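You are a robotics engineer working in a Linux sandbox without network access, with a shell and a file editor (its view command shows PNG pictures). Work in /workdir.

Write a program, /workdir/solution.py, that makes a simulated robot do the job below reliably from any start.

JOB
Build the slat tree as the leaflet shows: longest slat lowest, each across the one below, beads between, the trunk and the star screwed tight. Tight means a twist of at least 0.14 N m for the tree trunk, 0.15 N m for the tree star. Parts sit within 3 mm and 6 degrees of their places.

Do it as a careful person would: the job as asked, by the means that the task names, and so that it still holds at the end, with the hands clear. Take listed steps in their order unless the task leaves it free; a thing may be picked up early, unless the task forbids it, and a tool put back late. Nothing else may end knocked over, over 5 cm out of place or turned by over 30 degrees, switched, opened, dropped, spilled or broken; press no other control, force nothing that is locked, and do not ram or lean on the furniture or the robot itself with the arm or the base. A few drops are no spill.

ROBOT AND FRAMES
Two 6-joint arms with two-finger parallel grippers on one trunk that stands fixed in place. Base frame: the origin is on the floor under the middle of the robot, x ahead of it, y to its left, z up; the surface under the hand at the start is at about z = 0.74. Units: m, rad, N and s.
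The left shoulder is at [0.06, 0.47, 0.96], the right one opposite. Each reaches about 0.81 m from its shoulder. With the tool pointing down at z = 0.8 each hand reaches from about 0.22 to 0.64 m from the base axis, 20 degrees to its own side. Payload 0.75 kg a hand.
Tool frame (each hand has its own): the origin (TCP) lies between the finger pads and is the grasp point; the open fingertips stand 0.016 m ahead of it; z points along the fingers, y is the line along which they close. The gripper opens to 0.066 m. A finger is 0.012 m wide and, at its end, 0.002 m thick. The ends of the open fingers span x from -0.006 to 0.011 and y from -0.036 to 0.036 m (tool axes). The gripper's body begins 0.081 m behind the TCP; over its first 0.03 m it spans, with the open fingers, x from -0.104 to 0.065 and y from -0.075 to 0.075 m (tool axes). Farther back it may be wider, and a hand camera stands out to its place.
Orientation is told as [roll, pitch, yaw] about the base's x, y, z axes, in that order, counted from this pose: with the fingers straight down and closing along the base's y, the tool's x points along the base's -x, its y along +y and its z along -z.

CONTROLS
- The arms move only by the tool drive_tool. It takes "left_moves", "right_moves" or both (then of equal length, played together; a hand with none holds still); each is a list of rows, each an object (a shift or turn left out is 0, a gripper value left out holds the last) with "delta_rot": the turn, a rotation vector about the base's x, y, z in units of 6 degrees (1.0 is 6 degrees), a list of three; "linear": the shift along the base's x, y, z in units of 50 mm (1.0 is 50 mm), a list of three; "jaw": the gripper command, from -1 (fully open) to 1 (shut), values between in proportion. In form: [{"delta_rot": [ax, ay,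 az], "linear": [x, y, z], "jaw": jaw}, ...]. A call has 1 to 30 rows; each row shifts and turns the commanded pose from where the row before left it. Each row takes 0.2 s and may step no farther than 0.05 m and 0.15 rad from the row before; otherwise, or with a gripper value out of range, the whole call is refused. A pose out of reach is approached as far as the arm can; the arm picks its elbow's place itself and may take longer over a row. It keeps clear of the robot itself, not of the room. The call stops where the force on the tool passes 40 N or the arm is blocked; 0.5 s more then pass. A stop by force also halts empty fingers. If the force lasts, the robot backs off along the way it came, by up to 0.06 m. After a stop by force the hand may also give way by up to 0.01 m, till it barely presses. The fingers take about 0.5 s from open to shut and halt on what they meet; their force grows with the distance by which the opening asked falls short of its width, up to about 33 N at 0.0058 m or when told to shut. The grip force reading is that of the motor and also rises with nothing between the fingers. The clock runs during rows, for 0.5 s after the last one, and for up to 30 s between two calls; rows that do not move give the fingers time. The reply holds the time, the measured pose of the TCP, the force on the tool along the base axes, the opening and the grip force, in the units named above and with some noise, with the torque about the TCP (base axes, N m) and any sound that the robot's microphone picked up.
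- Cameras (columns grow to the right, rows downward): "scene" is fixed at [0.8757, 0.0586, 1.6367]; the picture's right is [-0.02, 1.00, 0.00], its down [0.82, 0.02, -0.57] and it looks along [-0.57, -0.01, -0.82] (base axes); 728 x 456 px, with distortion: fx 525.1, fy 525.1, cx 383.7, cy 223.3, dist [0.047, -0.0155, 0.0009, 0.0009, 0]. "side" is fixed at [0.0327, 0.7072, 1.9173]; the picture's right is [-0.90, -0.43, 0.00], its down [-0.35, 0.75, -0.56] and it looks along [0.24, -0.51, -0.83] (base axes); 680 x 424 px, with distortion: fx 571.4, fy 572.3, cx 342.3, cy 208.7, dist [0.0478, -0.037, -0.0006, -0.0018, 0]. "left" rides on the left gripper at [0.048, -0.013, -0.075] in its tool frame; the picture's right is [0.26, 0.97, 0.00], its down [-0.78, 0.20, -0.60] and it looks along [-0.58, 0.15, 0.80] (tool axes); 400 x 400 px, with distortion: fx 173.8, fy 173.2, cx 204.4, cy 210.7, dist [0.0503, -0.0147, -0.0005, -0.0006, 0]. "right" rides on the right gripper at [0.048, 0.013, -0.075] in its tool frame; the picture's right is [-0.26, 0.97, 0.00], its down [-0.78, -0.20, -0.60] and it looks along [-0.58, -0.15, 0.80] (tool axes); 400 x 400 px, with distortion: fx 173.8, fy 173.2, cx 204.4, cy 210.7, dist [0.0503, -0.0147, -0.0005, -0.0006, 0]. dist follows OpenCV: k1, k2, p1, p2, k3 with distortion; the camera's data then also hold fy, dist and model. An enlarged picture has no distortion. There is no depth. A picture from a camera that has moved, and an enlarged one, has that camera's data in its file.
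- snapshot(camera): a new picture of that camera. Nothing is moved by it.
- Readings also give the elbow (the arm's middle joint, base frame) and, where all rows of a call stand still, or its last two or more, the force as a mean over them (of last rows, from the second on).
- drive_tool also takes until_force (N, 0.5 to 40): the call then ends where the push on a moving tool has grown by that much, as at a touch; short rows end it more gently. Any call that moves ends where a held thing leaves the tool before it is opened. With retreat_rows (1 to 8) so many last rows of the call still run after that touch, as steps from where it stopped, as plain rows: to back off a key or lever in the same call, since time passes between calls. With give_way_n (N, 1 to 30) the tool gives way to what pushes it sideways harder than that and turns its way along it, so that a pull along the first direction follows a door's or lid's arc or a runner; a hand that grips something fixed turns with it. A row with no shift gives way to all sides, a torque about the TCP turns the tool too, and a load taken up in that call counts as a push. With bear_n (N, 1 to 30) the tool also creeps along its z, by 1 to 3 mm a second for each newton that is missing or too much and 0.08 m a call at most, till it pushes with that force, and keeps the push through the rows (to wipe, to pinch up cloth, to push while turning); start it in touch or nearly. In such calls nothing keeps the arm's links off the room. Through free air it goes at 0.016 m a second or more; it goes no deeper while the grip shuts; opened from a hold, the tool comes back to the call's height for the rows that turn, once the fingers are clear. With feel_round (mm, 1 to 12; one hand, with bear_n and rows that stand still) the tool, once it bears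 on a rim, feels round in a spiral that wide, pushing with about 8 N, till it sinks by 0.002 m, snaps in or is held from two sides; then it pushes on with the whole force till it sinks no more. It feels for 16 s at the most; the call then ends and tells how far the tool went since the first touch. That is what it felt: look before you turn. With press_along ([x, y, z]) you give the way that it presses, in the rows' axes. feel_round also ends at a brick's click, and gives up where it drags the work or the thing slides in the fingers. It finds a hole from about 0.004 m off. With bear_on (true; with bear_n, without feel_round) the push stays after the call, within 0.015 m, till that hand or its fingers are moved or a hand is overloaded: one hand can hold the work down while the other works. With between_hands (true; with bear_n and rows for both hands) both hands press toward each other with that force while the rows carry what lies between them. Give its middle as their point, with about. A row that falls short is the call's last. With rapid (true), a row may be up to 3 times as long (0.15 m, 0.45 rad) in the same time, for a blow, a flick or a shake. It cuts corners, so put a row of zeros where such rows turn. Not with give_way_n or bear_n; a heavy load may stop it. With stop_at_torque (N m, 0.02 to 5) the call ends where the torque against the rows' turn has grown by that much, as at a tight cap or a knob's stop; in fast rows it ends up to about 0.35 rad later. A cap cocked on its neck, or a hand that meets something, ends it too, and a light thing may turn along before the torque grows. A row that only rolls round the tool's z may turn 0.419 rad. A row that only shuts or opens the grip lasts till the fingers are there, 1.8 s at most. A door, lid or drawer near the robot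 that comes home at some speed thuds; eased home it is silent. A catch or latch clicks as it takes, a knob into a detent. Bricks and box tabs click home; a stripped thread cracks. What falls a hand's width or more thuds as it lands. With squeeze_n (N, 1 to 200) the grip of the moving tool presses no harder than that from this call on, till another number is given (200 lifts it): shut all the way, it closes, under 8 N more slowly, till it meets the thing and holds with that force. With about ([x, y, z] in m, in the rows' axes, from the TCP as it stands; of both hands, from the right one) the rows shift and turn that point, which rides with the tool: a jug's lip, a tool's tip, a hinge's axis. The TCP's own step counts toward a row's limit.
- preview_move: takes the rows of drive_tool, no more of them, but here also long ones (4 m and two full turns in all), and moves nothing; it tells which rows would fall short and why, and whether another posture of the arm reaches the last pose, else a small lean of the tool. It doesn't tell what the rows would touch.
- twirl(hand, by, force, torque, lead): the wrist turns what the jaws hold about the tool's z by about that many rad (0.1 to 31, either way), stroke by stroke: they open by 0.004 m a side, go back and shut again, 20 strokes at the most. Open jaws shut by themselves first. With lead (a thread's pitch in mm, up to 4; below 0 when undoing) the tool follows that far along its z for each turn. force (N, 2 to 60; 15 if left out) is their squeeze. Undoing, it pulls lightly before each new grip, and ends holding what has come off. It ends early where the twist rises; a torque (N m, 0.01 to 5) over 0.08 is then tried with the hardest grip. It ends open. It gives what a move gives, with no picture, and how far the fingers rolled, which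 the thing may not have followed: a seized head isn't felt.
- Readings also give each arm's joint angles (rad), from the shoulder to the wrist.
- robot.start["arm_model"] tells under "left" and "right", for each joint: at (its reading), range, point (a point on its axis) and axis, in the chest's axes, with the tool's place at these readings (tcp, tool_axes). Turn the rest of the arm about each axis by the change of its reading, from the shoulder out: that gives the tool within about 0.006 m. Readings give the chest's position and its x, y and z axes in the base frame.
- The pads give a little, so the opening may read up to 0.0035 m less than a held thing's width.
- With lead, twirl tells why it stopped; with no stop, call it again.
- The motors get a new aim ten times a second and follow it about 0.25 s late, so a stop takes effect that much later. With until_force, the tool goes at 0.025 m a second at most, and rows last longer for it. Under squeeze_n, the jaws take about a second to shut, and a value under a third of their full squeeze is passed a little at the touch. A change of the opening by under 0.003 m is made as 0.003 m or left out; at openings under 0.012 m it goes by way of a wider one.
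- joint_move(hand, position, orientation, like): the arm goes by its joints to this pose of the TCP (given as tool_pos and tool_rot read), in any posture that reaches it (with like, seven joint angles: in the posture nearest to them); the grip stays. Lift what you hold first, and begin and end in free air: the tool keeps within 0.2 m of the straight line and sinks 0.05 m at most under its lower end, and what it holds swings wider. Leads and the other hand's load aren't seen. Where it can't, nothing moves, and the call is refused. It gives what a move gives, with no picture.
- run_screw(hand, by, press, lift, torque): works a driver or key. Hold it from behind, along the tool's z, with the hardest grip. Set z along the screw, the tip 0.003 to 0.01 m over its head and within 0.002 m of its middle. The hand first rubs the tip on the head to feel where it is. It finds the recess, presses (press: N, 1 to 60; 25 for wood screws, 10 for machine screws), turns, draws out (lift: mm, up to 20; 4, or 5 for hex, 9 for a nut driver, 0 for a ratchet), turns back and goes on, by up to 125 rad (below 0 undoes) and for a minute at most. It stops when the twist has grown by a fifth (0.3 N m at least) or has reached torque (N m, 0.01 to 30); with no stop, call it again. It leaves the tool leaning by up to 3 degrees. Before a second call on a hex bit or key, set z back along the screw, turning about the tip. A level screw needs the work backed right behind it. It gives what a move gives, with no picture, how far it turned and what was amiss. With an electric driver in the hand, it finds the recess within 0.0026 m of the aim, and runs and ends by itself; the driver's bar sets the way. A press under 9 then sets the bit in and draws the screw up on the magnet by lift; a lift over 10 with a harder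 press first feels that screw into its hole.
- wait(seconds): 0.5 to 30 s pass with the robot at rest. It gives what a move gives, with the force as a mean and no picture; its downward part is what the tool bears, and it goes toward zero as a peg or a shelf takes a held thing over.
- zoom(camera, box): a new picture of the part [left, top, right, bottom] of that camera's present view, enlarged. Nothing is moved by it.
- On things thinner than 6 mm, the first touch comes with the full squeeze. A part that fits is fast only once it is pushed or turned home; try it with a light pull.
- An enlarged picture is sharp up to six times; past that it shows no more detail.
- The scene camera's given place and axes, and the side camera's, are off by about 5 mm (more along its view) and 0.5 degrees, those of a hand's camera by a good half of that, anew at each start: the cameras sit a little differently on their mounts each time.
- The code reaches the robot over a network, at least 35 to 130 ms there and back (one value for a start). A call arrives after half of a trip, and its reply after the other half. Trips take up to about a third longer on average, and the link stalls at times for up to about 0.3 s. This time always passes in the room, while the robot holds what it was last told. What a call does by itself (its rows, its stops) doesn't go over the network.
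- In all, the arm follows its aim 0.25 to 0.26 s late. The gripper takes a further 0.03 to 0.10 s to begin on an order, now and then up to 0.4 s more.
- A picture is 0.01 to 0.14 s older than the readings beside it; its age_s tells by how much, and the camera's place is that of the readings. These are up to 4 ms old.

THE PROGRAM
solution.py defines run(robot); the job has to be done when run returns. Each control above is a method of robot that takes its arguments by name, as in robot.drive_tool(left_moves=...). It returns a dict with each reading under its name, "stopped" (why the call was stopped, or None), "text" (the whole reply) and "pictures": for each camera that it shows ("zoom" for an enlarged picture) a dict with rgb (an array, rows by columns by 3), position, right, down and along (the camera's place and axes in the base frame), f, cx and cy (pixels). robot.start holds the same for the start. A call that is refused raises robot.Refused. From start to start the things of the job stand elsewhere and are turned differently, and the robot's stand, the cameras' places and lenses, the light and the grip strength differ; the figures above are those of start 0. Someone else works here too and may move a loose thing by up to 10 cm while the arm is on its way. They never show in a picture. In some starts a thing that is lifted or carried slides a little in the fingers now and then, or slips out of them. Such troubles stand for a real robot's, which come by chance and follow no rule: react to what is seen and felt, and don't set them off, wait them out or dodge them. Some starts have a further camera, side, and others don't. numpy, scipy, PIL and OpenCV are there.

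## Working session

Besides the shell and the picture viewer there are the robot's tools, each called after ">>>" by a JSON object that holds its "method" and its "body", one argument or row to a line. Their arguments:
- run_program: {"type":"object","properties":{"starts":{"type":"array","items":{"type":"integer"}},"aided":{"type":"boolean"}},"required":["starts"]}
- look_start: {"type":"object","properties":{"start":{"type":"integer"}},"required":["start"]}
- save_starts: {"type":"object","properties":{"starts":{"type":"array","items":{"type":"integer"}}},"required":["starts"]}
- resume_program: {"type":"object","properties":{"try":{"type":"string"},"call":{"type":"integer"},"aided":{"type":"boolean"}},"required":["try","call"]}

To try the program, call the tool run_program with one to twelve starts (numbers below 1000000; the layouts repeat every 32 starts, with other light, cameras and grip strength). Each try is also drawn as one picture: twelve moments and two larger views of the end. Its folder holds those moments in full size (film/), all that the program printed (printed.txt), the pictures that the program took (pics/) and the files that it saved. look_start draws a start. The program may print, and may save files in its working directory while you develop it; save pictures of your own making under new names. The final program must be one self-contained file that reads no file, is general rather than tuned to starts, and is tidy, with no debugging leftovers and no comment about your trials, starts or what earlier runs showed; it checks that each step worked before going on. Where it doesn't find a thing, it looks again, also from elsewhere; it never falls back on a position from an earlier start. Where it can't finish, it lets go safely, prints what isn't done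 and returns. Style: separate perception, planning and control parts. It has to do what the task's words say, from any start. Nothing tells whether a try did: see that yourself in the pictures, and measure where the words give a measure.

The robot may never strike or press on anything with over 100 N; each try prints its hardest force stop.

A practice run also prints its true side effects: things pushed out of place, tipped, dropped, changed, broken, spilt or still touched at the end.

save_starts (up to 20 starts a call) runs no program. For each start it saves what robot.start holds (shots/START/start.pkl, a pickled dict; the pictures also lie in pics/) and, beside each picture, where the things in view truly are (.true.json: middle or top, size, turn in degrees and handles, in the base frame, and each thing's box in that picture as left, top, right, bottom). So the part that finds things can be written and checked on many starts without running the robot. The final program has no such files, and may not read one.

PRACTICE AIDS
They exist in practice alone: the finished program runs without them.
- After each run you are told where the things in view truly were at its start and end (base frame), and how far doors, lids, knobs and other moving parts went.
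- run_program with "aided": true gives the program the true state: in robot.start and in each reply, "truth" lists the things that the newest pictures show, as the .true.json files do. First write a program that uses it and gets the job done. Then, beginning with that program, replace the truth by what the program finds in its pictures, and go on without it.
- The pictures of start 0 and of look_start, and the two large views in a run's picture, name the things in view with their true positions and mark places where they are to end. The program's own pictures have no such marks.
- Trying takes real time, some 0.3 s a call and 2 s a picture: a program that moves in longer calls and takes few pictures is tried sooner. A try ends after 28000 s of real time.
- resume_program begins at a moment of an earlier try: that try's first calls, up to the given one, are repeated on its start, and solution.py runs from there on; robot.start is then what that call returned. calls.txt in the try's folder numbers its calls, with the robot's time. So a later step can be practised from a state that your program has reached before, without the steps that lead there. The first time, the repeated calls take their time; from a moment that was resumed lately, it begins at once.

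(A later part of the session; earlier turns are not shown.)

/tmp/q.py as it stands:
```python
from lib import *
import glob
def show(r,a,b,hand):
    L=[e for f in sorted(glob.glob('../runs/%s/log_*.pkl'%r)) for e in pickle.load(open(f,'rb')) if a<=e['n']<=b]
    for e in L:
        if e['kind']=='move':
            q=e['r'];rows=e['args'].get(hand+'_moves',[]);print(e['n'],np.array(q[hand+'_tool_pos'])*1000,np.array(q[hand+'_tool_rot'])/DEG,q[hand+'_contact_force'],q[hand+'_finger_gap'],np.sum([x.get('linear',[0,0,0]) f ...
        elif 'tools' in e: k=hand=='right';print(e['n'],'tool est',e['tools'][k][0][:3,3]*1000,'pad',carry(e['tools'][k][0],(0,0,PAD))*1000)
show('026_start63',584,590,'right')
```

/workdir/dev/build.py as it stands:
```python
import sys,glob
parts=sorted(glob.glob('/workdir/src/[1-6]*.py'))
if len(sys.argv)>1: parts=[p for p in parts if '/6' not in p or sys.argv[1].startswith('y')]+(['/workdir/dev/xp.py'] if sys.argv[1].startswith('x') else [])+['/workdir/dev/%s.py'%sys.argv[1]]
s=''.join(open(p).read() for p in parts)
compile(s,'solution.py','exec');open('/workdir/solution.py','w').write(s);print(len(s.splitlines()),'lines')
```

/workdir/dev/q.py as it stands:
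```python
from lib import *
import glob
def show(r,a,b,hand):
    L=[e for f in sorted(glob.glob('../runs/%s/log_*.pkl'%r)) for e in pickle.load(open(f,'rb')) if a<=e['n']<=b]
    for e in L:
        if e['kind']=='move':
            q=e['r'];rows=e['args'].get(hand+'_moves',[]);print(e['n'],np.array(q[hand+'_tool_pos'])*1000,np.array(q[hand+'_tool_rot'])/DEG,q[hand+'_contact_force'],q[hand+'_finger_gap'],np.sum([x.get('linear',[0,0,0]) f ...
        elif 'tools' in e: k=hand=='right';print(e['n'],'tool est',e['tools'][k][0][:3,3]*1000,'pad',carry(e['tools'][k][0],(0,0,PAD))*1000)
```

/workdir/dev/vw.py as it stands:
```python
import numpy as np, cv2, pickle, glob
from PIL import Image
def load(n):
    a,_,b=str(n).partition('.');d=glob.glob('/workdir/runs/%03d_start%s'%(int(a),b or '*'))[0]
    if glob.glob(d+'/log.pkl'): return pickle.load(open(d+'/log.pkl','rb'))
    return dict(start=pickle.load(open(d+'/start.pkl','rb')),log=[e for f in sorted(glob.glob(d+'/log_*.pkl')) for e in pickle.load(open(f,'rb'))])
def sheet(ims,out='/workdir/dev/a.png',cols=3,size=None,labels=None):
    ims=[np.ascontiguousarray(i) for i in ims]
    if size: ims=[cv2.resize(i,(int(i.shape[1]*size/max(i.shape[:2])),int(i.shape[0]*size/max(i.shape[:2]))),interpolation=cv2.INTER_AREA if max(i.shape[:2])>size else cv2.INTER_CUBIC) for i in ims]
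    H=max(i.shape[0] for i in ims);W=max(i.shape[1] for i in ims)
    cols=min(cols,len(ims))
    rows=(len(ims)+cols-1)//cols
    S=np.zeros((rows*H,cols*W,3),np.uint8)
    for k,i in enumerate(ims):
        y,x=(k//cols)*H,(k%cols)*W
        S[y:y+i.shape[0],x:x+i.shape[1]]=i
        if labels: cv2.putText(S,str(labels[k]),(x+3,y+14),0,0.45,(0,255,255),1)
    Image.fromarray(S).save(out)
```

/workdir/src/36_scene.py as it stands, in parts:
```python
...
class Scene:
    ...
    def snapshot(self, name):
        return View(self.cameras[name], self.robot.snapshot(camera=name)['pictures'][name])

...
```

```bash
cd /workdir; ls runs/039_start184 runs/039_start184/film; cat runs/039_start184/printed.txt; tail -120 runs/039_start184/calls.txt | cut -c1-200; cat dev/pp.py; cat dev/ang.py
```

```text
runs/039_start184:
calls.txt
film
film.png
pics
printed.txt
solution.py

runs/039_start184/film:
00_0s.png
01_54s.png
02_94s.png
03_154s.png
04_240s.png
05_339s.png
06_532s.png
07_665s.png
08_824s.png
09_1021s.png
10_1196s.png
11_1468s.png
To thread bead 1: the bead is not where it was
The tree is built.
845 1263.9 s drive_tool
846 1264.0 s snapshot
847 1264.2 s zoom
848 1270.3 s drive_tool
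849 1270.4 s snapshot
850 1270.8 s zoom
851 1273.7 s drive_tool
852 1275.5 s drive_tool
853 1275.6 s zoom
854 1275.7 s zoom
855 1275.7 s zoom
856 1278.2 s drive_tool
857 1278.2 s zoom
858 1279.8 s drive_tool
859 1281.2 s drive_tool
860 1282.3 s drive_tool
861 1283.5 s drive_tool
862 1284.7 s drive_tool
863 1286.1 s drive_tool
864 1287.5 s drive_tool
865 1288.6 s drive_tool
866 1288.7 s zoom
867 1288.8 s zoom
868 1290.4 s drive_tool
869 1291.8 s drive_tool
870 1293.2 s drive_tool
871 1293.2 s zoom
872 1293.3 s zoom
873 1295.4 s drive_tool
874 1296.8 s drive_tool
875 1297.8 s drive_tool
876 1303.5 s drive_tool
877 1303.5 s snapshot
878 1304.0 s zoom
879 1306.2 s drive_tool
880 1308.2 s drive_tool
881 1309.8 s drive_tool
882 1312.0 s drive_tool
883 1314.1 s drive_tool
884 1314.2 s snapshot
885 1314.6 s zoom
886 1321.4 s drive_tool
887 1325.2 s drive_tool
888 1326.6 s drive_tool
889 1327.7 s drive_tool
890 1327.8 s snapshot
891 1330.6 s drive_tool
892 1330.6 s snapshot
893 1332.2 s drive_tool
894 1334.2 s drive_tool
895 1340.5 s drive_tool
896 1341.9 s drive_tool
897 1343.1 s drive_tool
898 1343.2 s snapshot
899 1345.9 s drive_tool
900 1345.9 s snapshot
901 1347.9 s drive_tool
902 1349.0 s drive_tool
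903 1351.0 s drive_tool
904 1357.6 s drive_tool
905 1359.0 s drive_tool
906 1360.1 s drive_tool
907 1360.2 s snapshot
908 1362.9 s drive_tool
909 1363.1 s snapshot
910 1364.5 s drive_tool
911 1366.5 s drive_tool
912 1373.1 s drive_tool
913 1374.5 s drive_tool
914 1375.7 s drive_tool
915 1375.7 s snapshot
916 1378.5 s drive_tool
917 1378.6 s snapshot
918 1380.1 s drive_tool
919 1382.1 s drive_tool
920 1388.6 s drive_tool
921 1390.2 s drive_tool
922 1391.4 s drive_tool
923 1391.5 s snapshot
924 1394.2 s drive_tool
925 1394.3 s snapshot
926 1395.8 s drive_tool
927 1397.8 s drive_tool
928 1404.3 s drive_tool
929 1405.9 s drive_tool
930 1407.1 s drive_tool
931 1407.2 s snapshot
932 1409.9 s drive_tool
933 1410.0 s snapshot
934 1411.5 s drive_tool
935 1413.5 s drive_tool
936 1420.1 s drive_tool
937 1421.7 s drive_tool
938 1422.9 s drive_tool
939 1423.0 s snapshot
940 1425.8 s drive_tool
941 1425.9 s snapshot
942 1427.5 s drive_tool
943 1429.4 s drive_tool
944 1434.6 s drive_tool
945 1436.8 s drive_tool
946 1438.8 s drive_tool
947 1440.8 s drive_tool
948 1441.8 s drive_tool
949 1442.7 s drive_tool
950 1443.7 s drive_tool
951 1445.1 s drive_tool
952 1447.2 s drive_tool
953 1449.8 s drive_tool
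954 1451.0 s drive_tool
955 1453.3 s drive_tool
956 1460.1 s drive_tool
957 1460.9 s drive_tool
958 1465.3 s drive_tool
959 1465.3 s zoom
960 1465.5 s zoom
961 1467.8 s zoom
962 1467.9 s zoom
963 1468.0 s zoom
964 1468.1 s zoom
"""pp.py RUN.START COLS n,n,... : program's own pictures"""
from vw import *
import sys,os
a,b=sys.argv[1].split('.');d=glob.glob('/workdir/runs/%03d_start%s'%(int(a),b))[0]
fs=[f for n in sys.argv[3].split(',') for f in sorted(glob.glob(d+'/pics/%03d_*.png'%int(n)))]
sheet([np.array(Image.open(f).convert('RGB')) for f in fs],cols=int(sys.argv[2]),size=int(os.environ.get('S',320)),labels=[os.path.basename(f) for f in fs])
from q import *
import sys,re
def angs(t):
    s=sorted([x for x in t if x['name']=='tree slat' and x['centre'][2]>.79],key=lambda x:x['centre'][2])
    if len(s)==6: return np.array([(x['yaw']-s[0]['yaw']+45)%90-45 for x in s[1:]]).astype(int)
for r in sys.argv[1:]:
  for d in sorted(glob.glob('../runs/%03d_*'%int(r))):
    T=open(d+'/trace.txt').read();m=re.search(r'(\d+) +\d+ +set_star',T)
    if not m: continue
    n0=int(m[1]);fs=sorted(glob.glob(d+'/log_*.pkl'))[(n0-10)//120:]
    L=[e for f in fs for e in pickle.load(open(f,'rb')) if e['kind']=='pic' and e.get('truth') and e['n']>n0-8]
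    A=[(e['n'],angs(e['truth'])) for e in L];A=[a for a in A if a[1] is not None]
    if not A: continue
    ms=re.findall(r'measure_slats (.*)',T)
    top=[];[top.append(a[-1]) for n,a in A if not top or top[-1]!=a[-1]]
    print(d[-11:],A[0][1],A[-1][1],'est',ms[-1],'top',*top)
```

View /workdir/runs/039_start184/film.png

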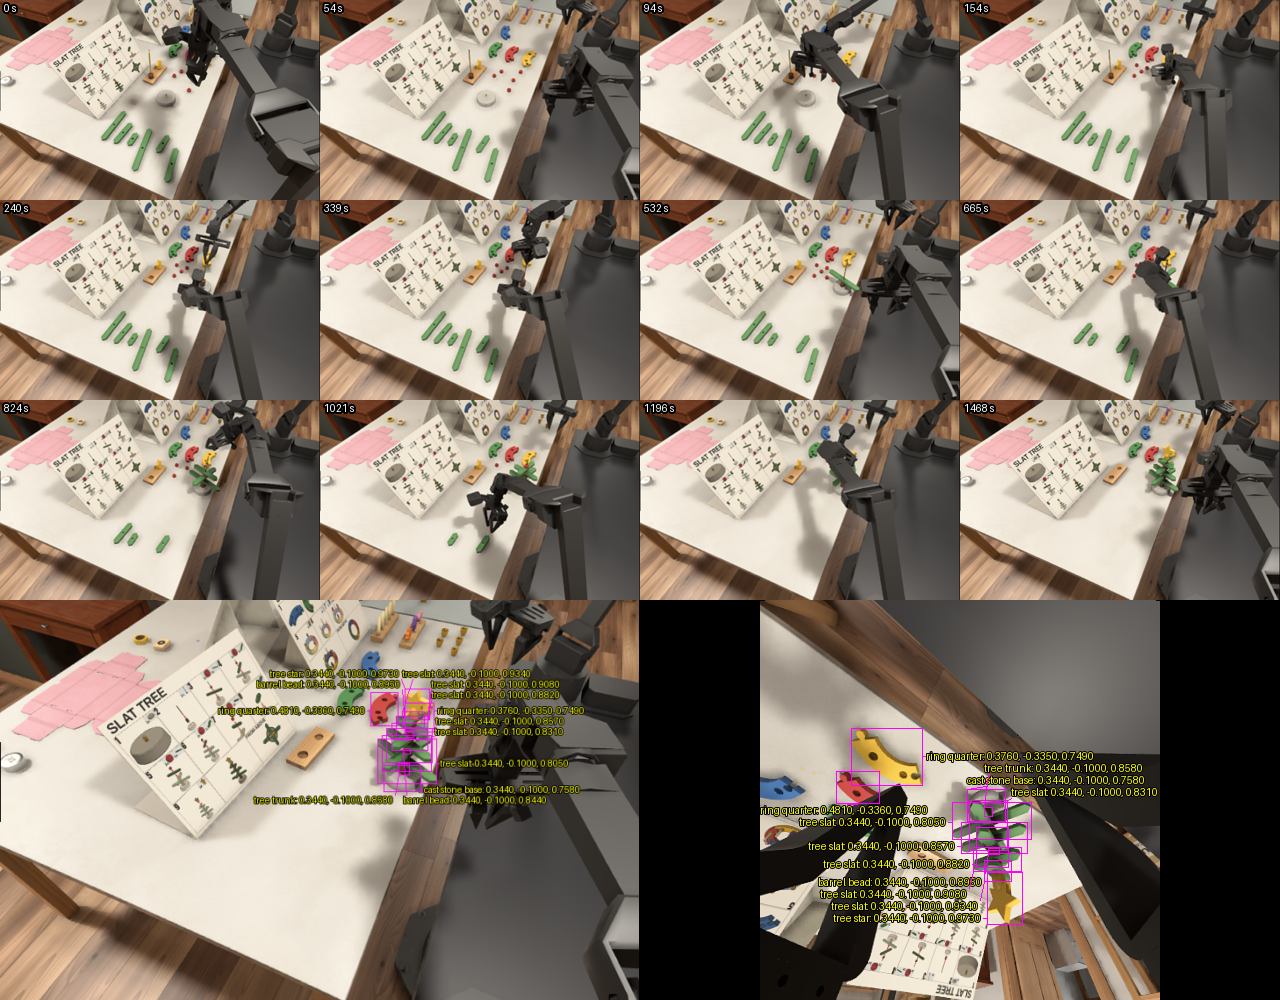

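```bash
cd /workdir; ls runs/039_start184/pics | grep png | tail -75 | tr '\n' ' '; sed -n 770,845p runs/039_start184/calls.txt | awk '{printf "%s:%s:%s ", $1,$2,substr($4,1,2)}'; cat src/36_scene.py | sed -n 150,335p
```

```text
778_zoom.png 785_zoom.png 786_zoom.png 791_zoom.png 792_right.png 796_left.png 798_left.png 805_left.png 806_zoom.png 808_left.png 809_zoom.png 812_zoom.png 813_zoom.png 814_zoom.png 816_zoom.png 824_zoom.png 825_zoom.png 828_zoom.png 829_zoom.png 833_zoom.png 834_zoom.png 835_zoom.png 837_zoom.png 844_zoom.png 845_zoom.png 849_zoom.png 850_zoom.png 856_zoom.png 857_left.png 858_zoom.png 859_zoom.png 860_zoom.png 861_zoom.png 862_zoom.png 863_zoom.png 867_right.png 869_right.png 875_right.png 876_zoom.png 877_zoom.png 880_right.png 882_zoom.png 883_zoom.png 884_zoom.png 892_right.png 896_right.png 898_right.png 905_right.png 906_zoom.png 908_right.png 909_zoom.png 912_zoom.png 913_zoom.png 914_zoom.png 916_zoom.png 925_zoom.png 926_zoom.png 930_zoom.png 931_zoom.png 936_left.png 937_zoom.png 943_left.png 944_zoom.png 950_right.png 952_right.png 958_right.png 960_right.png 967_right.png 969_right.png 975_right.png 977_right.png 983_right.png 985_right.png 992_right.png 994_right.png 770:1167.6:dr 771:1167.7:zo 772:1167.7:zo 773:1170.1:dr 774:1172.9:dr 775:1174.1:dr 776:1174.2:zo 777:1174.2:zo 778:1174.3:zo 779:1177.8:dr 780:1177.9:zo 781:1179.4:dr 782:1180.8:dr 783:1182.0:dr 784:1183.2:dr 785:1184.5:dr 786:1185.7:dr 787:1185.8:zo 788:1185.9:zo 789:1187.9:dr 790:1189.1:dr 791:1190.5:dr 792:1190.5:zo 793:1190.6:zo 794:1193.5:dr 795:1194.9:dr 796:1196.3:dr 797:1198.5:dr 798:1198.5:zo 799:1199.3:sn 800:1199.6:zo 801:1199.7:zo 802:1200.9:zo 803:1201.0:zo 804:1201.7:zo 805:1201.8:zo 806:1207.1:dr 807:1207.9:dr 808:1212.7:dr 809:1212.8:sn 810:1215.7:dr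 811:1215.8:sn 812:1217.5:dr 813:1219.1:dr 814:1220.5:dr 815:1221.5:dr 816:1223.4:dr 817:1223.5:sn 818:1223.7:zo 819:1224.6:zo 820:1228.3:dr 821:1231.2:dr 822:1231.2:sn 823:1233.3:dr 824:1233.3:zo 825:1233.5:zo 826:1233.5:zo 827:1235.1:dr 828:1236.5:dr 829:1237.9:dr 830:1239.5:dr 831:1240.4:dr 832:1241.6:dr 833:1244.2:dr 834:1244.2:sn 835:1248.3:dr 836:1249.0:dr 837:1252.5:dr 838:1252.6:sn 839:1255.8:dr 840:1255.8:sn 841:1258.2:dr 842:1259.6:dr 843:1261.0:dr 844:1261.9:dr 845:1263.9:dr 
    def loose(self, kind, length=0.0):
        """The things of a kind that lie about, the best confirmed first."""
        return sorted((thing for thing in self.all(kind) if thing.length == length and thing.parent is None),
                      key=lambda thing: -thing.credit)

    def snapshot(self, name):
        return View(self.cameras[name], self.robot.snapshot(camera=name)['pictures'][name])

    def close_up(self, name, point, radius):
        """An enlarged view of a ball, or None where that camera doesn't face it."""
        camera = self.cameras[name]
        seen = carry(inverse(camera.pose()), point)
        middle = camera.lens.pixels(seen)
        if seen[2] < 0.03 or not camera.lens.shows(middle, 8):
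            return None
        half = max(radius * camera.lens.focal[0] * norm(seen) / seen[2] ** 2, camera.lens.size.max() / 16)
        box = np.clip([middle - half, middle + half], 0, camera.lens.size).ravel()
        return View(camera, self.robot.zoom(camera=name, box=box.tolist())['pictures']['zoom'])

    def study(self, view):
        """Fits what is known to a view and tells how well each thing showed. If most are amiss, it may be the camera."""
        def count(sightings):
            known = [sighting for thing, sighting in sightings.items() if thing.parent is None and len(thing.witnesses) > 1]
            return sum(sighting.seen for sighting in known), sum(sighting.missing for sighting in known)

        for thing in self.world.things:
            self.world.loosen(thing, spread(0.05, 0.03))
        before = self.world.state()
        sightings = self.world.update(view, self.world.things)
        seen, missing = count(sightings)
        if missing > max(seen, 2):
            after, carrier = self.world.state(), view.camera.parent
            self.world.restore(before)
            columns = carrier.parent.columns if carrier else view.camera.columns
            self.world.covariance[columns, columns] += (ArmNode.SPREAD / 2 if carrier else MOUNTING) ** 2
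            again = self.world.update(view, self.world.things)
            if count(again)[0] > max(seen + 1, 2 * count(again)[1]):
                return again
            self.world.restore(after)
        return sightings

    def refit(self, views, sightings, thing, slack):
        """Gives slack to a thing that is amiss in a view, and keeps the outcome if the views together gain by it."""
        family, state = self.world.family(thing), self.world.state()
        before = {view: [sightings[view][member] for member in family] for view in views}
        amiss = [view for view in views if sightings[view][thing].amiss or verdict(before[view]) < 0]
        if amiss:
            self.world.loosen(thing, slack)
            after = {view: self.world.update(view, family) for view in amiss + [view for view in views if view not in amiss]}
            gain = sum(after[view][member].merit - sightings[view][member].merit for view in views for member in family)
            if gain > 11 and any(convincing(before[view], after[view].values()) for view in amiss):
                for view in views:
                    sightings[view].update(after[view])
            else:
                self.world.restore(state)

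    def measure(self, views, *wanted):
        """Studies views of one moment. Gives a verdict on each thing with what rides on it; one that bears it out will do.

        A camera's own hand's load, and wanted things with all that they are joined to, get slack if they are amiss.
        """
        views, roots = [view for view in views if view], [thing.root() for thing in wanted]
        sightings = {view: self.study(view) for view in views}
        for thing, sighting in (item for view in views for item in sightings[view].items()):
            thing.absences = 0 if sighting.seen else thing.absences + (sighting.points >= 15 and sighting.share < 0.25)
        for thing in self.world.things:
            if thing.root() in roots or (thing.held() and any(thing.parent is view.camera.parent for view in views)):
                for slack in [SLID / 3, SLID, WRENCHED] if thing.held() else [ON_PIN] if thing.mounted() else [spread(5, 5)]:
                    self.refit(views, sightings, thing, slack)
        verdicts = {thing: [0] + [verdict(sightings[view][member] for member in self.world.family(thing)) for view in views]
                    for thing in self.world.things}
        return {thing: max(values) or min(values) for thing, values in verdicts.items()}

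    def close_ups(self, names, point, radius):
        """Enlarged views from the cameras whose way to a point isn't barred by an arm."""
        around = point + rings([(radius / 3, -radius / 3), (radius / 3, radius / 3)], 4)
        return [self.close_up(name, point, radius) for name in names if self.world.behind_arms(self.cameras[name], around).mean() <= 0.5]

    def watch(self, names, point, radius, *wanted):
        return self.measure(self.close_ups(names, point, radius), *wanted)

    def relocate(self, view, thing, reach):
        """Seeks a thing, with all that rides on it, at any heading within some reach. Tells whether it is there."""
        family, state = self.world.family(thing), self.world.state()
        pieces = [(solid, member.pose()) for member in family for solid in member.solids if solid.paint != 'stone']
        self.world.reset(thing, best_by_colour(view, pieces, thing.local, reach, np.pi), None, ON_TABLE)
        found = verdict(self.world.update(view, family).values()) > 0
        if not found:
            self.world.restore(state)
        return found

    def choose_pose(self, views, thing, changes):
        """Makes that one of several changes to a thing's pose which the views bear out best; in doubt, the first."""
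        def merit(local):
            thing.local = local
            return max(25, sum(self.world.trial(view, thing)[0].merit for view in views if view))

        thing.local = max([thing.local @ change for change in changes], key=merit)

    def trace_slats(self, views, base):
        """Measures the tree. A slat that doesn't show where it was may have been spun, and is tried at all headings."""
        verdicts = self.measure(views, base)
        spun = [part for part in self.world.family(base) if part.kind == 'slat' and verdicts[part] < 0]
        for slat in spun + spun[:-1]:
            self.world.loosen(slat, spread(0, 5))
            self.choose_pose(views, slat, [frame(axes=turn_z(yaw)) for yaw in np.arange(12) * 15 * DEG])
        return self.measure(views, base) if spun else verdicts

    def trace_rod(self, names, trunk):
        """Finds how far the trunk has slid down in the fingers, which only views from the side can tell."""
        views = self.close_ups(names, trunk.above(COLLAR_HEIGHT), 70 * MM)
        self.world.loosen(trunk, np.r_[12 * MM * np.abs(trunk.local[:3, 2]), 0, 0, 0])
        self.choose_pose(views, trunk, [frame((0, 0, -slide * MM)) for slide in (0, 10, 20, 30)])
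        self.measure(views, trunk)

    def take_stock(self, view):
        """Drops loose things that a view doesn't bear out, and adds those that it shows anew."""
        sightings = self.study(view)
        for thing, sighting in sightings.items():
            if sighting.seen:
                thing.credit = min(thing.credit + 1, 3)
                thing.witnesses.add(view.camera)
                if len(thing.witnesses) > 1 and thing.parent is None:
                    self.footprints[thing] = thing.balls()[:, :2]
            elif sighting.missing:
                gone = sighting.share < 0.25 and view.camera in thing.witnesses
                thing.credit -= 2 if gone or len(thing.witnesses) < 2 else 0.5
            if thing.credit <= 0 and thing.parent is None and len(self.world.family(thing)) == 1:
                self.world.forget(thing)
        free = self.unexplained(view, [thing for thing, sighting in sightings.items() if not sighting.missing])
        for kind, guesses in (('holder', holder_guesses), ('base', base_guesses), ('slat', slat_guesses), ('bead', bead_guesses)):
            if kind in ('slat', 'bead') or not any(thing.credit > 1 for thing in self.all(kind)):
                for options in guesses(view, free):
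                    self.adopt(view, kind, options, least=0.55 if kind == 'holder' else 0.7)
        for holder in self.loose('holder')[:1]:
            for kind, seat in (('star', STAR_SEAT), ('trunk', TRUNK_SEAT)):
                pockets = [(holder.pose() @ frame((side * POCKET_OFFSET, 0, seat)), IN_POCKET, 0) for side in (-1, 1)]
                if not self.all(kind) and not self.adopt(view, kind, pockets, least=0.55) and holder.credit > 2:
                    any(self.adopt(view, kind, options) for options in stray_guesses(view, free, kind))

    def note_clutter(self, view):
        """Keeps, as balls on the table, whatever has a colour and is no part of the kit."""
        grid = np.stack(np.meshgrid(*[np.arange(*ends, 8 * MM) for ends in ZONE.T], [TABLE_Z + 8 * MM]), -1).reshape(-1, 3)
        pixels = view.pixels(grid)
        colours = sample(view.smooth, pixels)
        strange = sample(self.unexplained(view, self.world.things).astype(np.float32), pixels) > 0.9
        strange &= view.lens.shows(pixels) & (np.ptp(colours, axis=1) > 0.3 * colours.max(1) + 8)
        self.clutter = np.c_[grid[strange], np.full(strange.sum(), 8 * MM)]

    @staticmethod
    def unexplained(view, things):
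        mask = np.ones(view.rgb.shape[:2], np.uint8)
        for thing in things:
            for solid in thing.solids:
                seen = carry(inverse(view.camera.pose()) @ thing.pose(), solid.coarse)
                if seen[:, 2].min() > 0.02:
                    cv2.fillConvexPoly(mask, cv2.convexHull(view.lens.pixels(seen).round().astype(np.int32)), 0)
        return cv2.erode(mask, np.ones((5, 5), np.uint8)) > 0

    def add(self, view, kind, parent, pose, deviations, length):
        shape = slat_shape(length) if kind == 'slat' else SHAPES[kind]()
        thing = self.world.enter(Thing(kind, shape, self.world.allot(np.zeros(6)), pose, parent, length))
        if parent is None:
            self.world.sight(thing, view.camera)
        self.world.loosen(thing, deviations)
        return thing

    def adopt(self, view, kind, options, parent=None, least=0.7):
        """Tries guesses at one thing, each a pose, its spread and a length. Keeps and gives the best, if any fits."""
        best = None
        for pose, deviations, length in options:
            thing = self.add(view, kind, parent, pose, deviations, length)
            sighting, thing.local = self.world.trial(view, thing)
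            share = sighting.share - 0.08 * thing.lying()
            if sighting.points >= 12 and share > least and (kind != 'slat' or thing.mounted() or sighting.ends == 2):
                best, least = (thing.local, deviations, length), share
            self.world.forget(thing)
            if least > 0.92:
                break
        if best is None:
            return None
        thing = self.add(view, kind, parent, *best)
        thing.witnesses.add(view.camera)
        self.world.update(view, [thing])
        return thing
```

```bash
cd /workdir/dev; ls ../runs/039_start184/pics | tail -40 | tr '\n' ' '; S=400 python pp.py 39.184 4 857,858,859,860,861,862,863,867,869,875,876,877,880,882,883,884
```

```text
925_zoom.json 925_zoom.png 926_zoom.json 926_zoom.png 930_zoom.json 930_zoom.png 931_zoom.json 931_zoom.png 936_left.json 936_left.png 937_zoom.json 937_zoom.png 943_left.json 943_left.png 944_zoom.json 944_zoom.png 950_right.json 950_right.png 952_right.json 952_right.png 958_right.json 958_right.png 960_right.json 960_right.png 967_right.json 967_right.png 969_right.json 969_right.png 975_right.json 975_right.png 977_right.json 977_right.png 983_right.json 983_right.png 985_right.json 985_right.png 992_right.json 992_right.png 994_right.json 994_right.png 
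```

View /workdir/dev/a.png

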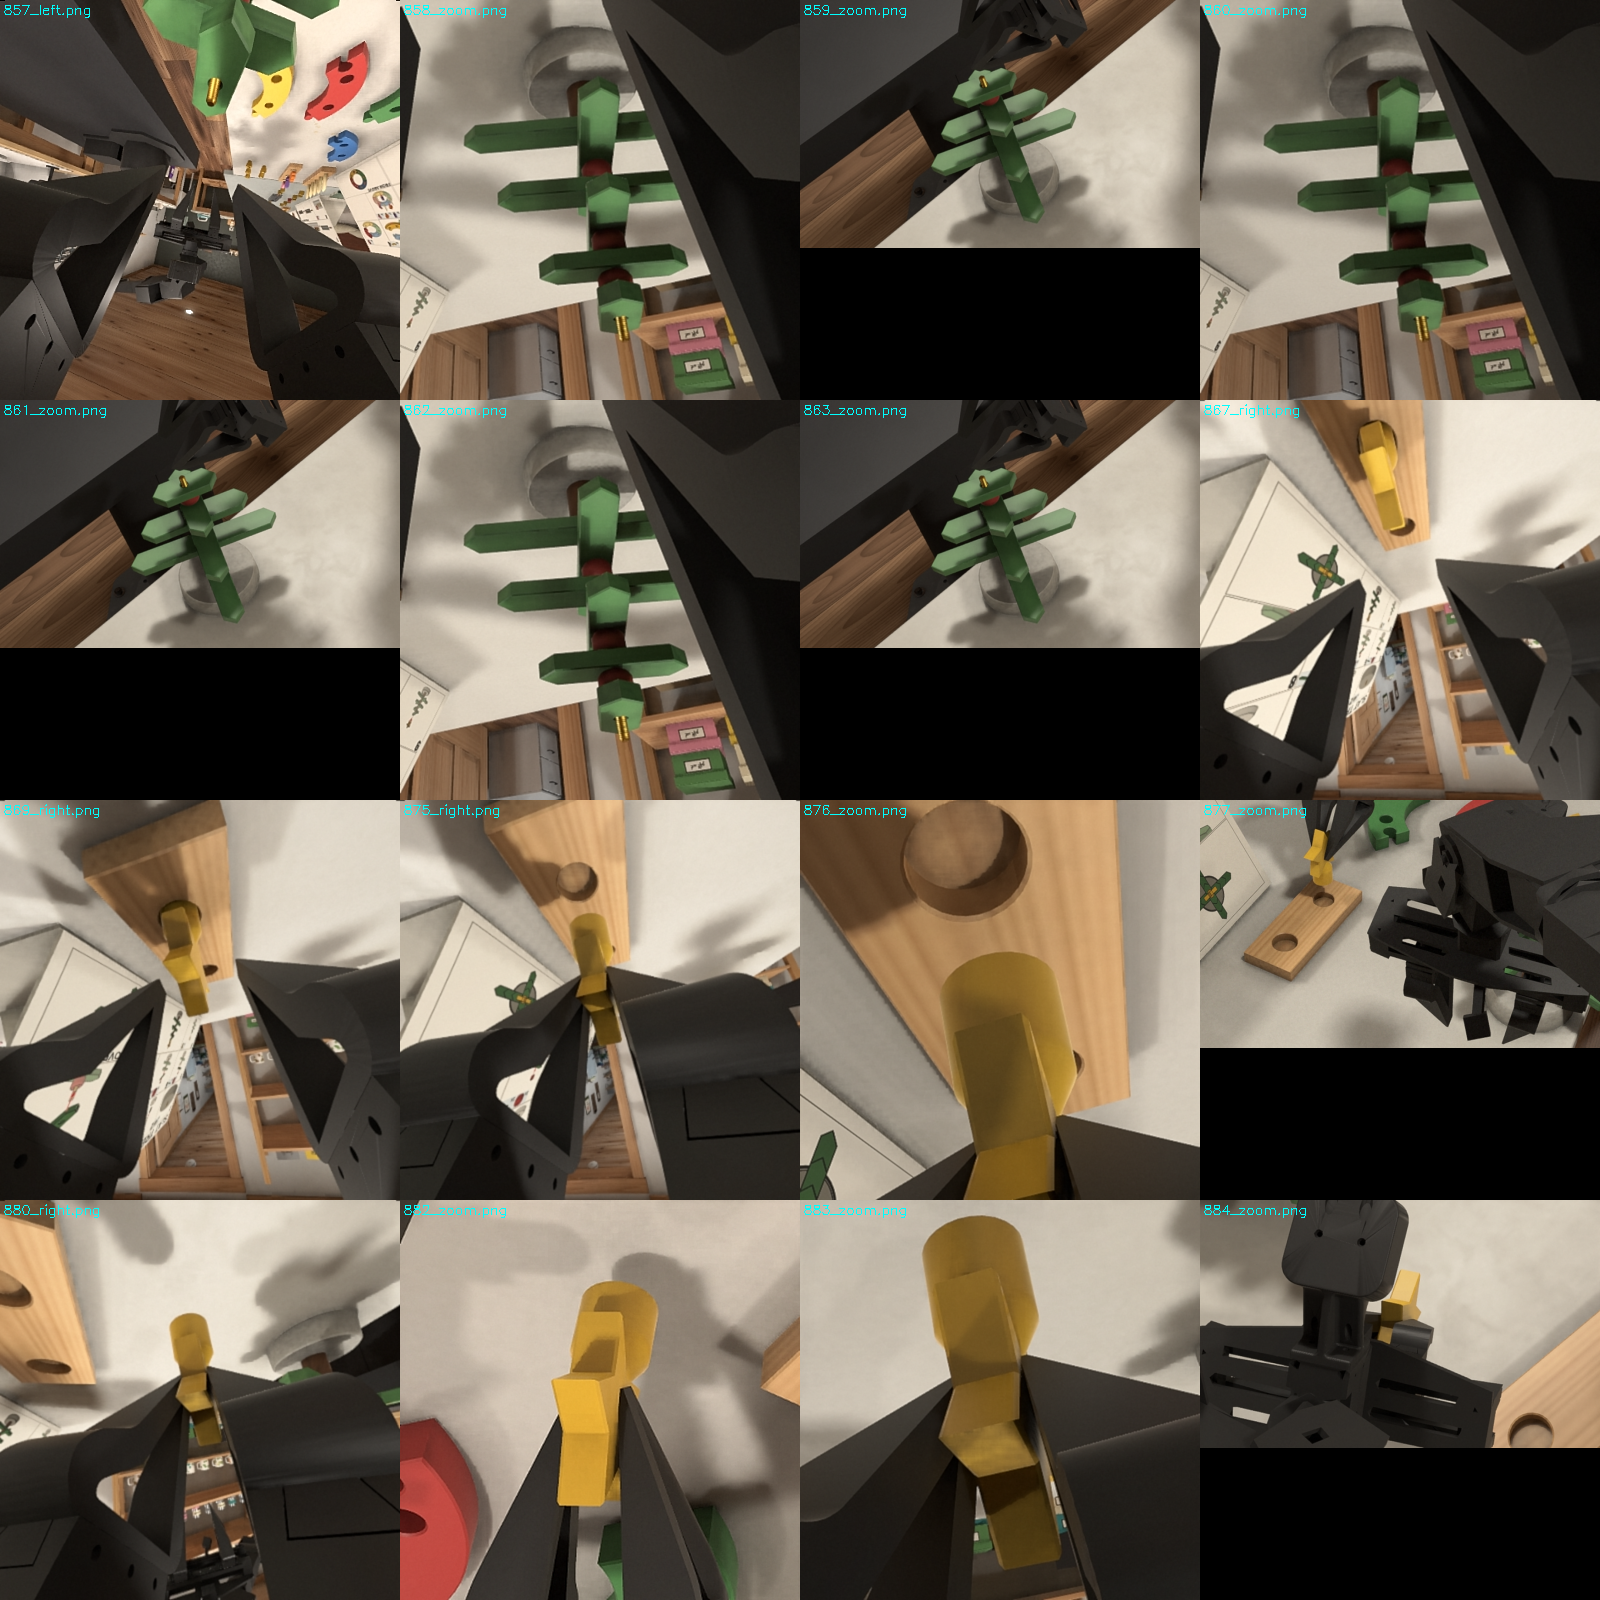

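```bash
cd /workdir; cat > solution.py <<'E'
def run(robot):
    for cam in ('scene', 'right', 'left'):
        r = robot.snapshot(camera=cam)
        s = sorted([t for t in r['truth'] if t['name'] == 'tree slat'], key=lambda t: t['centre'][2])
        print(cam, [(t['centre'][2], t['yaw']) for t in s])
E
cat dev/q.py | head -20
```

```text
from lib import *
import glob
def show(r,a,b,hand):
    L=[e for f in sorted(glob.glob('../runs/%s/log_*.pkl'%r)) for e in pickle.load(open(f,'rb')) if a<=e['n']<=b]
    for e in L:
        if e['kind']=='move':
            q=e['r'];rows=e['args'].get(hand+'_moves',[]);print(e['n'],np.array(q[hand+'_tool_pos'])*1000,np.array(q[hand+'_tool_rot'])/DEG,q[hand+'_contact_force'],q[hand+'_finger_gap'],np.sum([x.get('linear',[0,0,0]) for x in rows],0)*50)
        elif 'tools' in e: k=hand=='right';print(e['n'],'tool est',e['tools'][k][0][:3,3]*1000,'pad',carry(e['tools'][k][0],(0,0,PAD))*1000)
```

>>> {"method": "resume_program", "body": {
  "try": "039_start184",
  "call": 805,
  "aided": true
}}

```text
start 184: the program ran to its end; ended at 1202 s after 3 calls; force stops 0; side effects: none; picture: runs/040_start184/film.png
truly, at the start (base frame, m): cast stone base middle [0.479, 0.034, 0.758], turned -13.0 degrees; tree slat middle [0.464, 0.31, 0.745], turned -82.0 degrees; barrel bead middle [0.504, -0.13, 0.747], turned 64.0 degrees; tree slat middle [0.629, 0.26, 0.745], turned -94.0 degrees; barrel bead middle [0.397, -0.063, 0.747], turned 47.0 degrees; tree slat middle [0.33, 0.324, 0.745], turned -84.0 degrees; barrel bead middle [0.48, -0.176, 0.747], turned -150.0 degrees; tree slat middle [0.573, 0.279, 0.745], turned -98.0 degrees; barrel bead middle [0.399, -0.138, 0.747], turned -176.0 degrees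; tree slat middle [0.396, 0.259, 0.745], turned -98.0 degrees; barrel bead middle [0.383, -0.213, 0.747], turned -67.0 degrees; tree slat middle [0.521, 0.289, 0.745], turned -94.0 degrees; tree trunk middle [0.608, -0.063, 0.838], turned 174.0 degrees; tree star middle [0.599, -0.142, 0.781], turned -96.0 degrees; ring quarter middle [0.376, -0.335, 0.749], turned -92.0 degrees; ring quarter middle [0.481, -0.336, 0.749], turned -88.0 degrees
truly, at the end (base frame, m): cast stone base middle [0.339, -0.101, 0.758], turned -33.0 degrees; tree slat middle [0.339, -0.101, 0.805], turned 157.0 degrees; barrel bead middle [0.339, -0.101, 0.869], turned 84.0 degrees; tree slat middle [0.339, -0.101, 0.83], turned -113.0 degrees; barrel bead middle [0.339, -0.101, 0.895], turned 0.0 degrees; tree slat middle [0.339, -0.101, 0.856], turned 157.0 degrees; barrel bead middle [0.339, -0.101, 0.843], turned -140.0 degrees; tree slat middle [0.339, -0.101, 0.882], turned -112.0 degrees; barrel bead middle [0.339, -0.101, 0.921], turned -177.0 degrees; tree slat middle [0.339, -0.101, 0.908], turned 159.0 degrees; barrel bead middle [0.339, -0.101, 0.818], turned 4.0 degrees; tree slat middle [0.339, -0.102, 0.934], turned -110.0 degrees; tree trunk middle [0.339, -0.101, 0.858], turned -129.0 degrees; tree star middle [0.599, -0.142, 0.781], turned -96.0 degrees; ring quarter middle [0.376, -0.335, 0.749], turned -92.0 degrees; ring quarter middle [0.481, -0.336, 0.749], turned -88.0 degrees
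scene [(0.805, 157.0), (0.83, -113.0), (0.856, 157.0), (0.882, -112.0), (0.908, 159.0), (0.934, -110.0)]
right [(0.805, 157.0), (0.83, -113.0), (0.856, 157.0), (0.882, -112.0), (0.908, 159.0), (0.934, -110.0)]
left [(0.805, 157.0), (0.83, -113.0), (0.856, 157.0), (0.882, -112.0), (0.908, 159.0), (0.934, -110.0)]
```

```bash
cd /workdir/dev; python build.py; cat > z.py <<'E'
from vw import *
import sys
d='/workdir/runs/039_start184/pics/'
ns=[950,958,967,975,983,992,952,960,969,977,985,994]
ims=[np.array(Image.open(d+'%03d_right.png'%n).convert('RGB'))[0:240,80:320] for n in ns]
ims=[np.array(Image.fromarray(i).resize((480,480),Image.BICUBIC)) for i in ims]
sheet(ims,cols=3,size=480,labels=[str(n) for n in ns])
E
python z.py
```

```text
2722 lines
```

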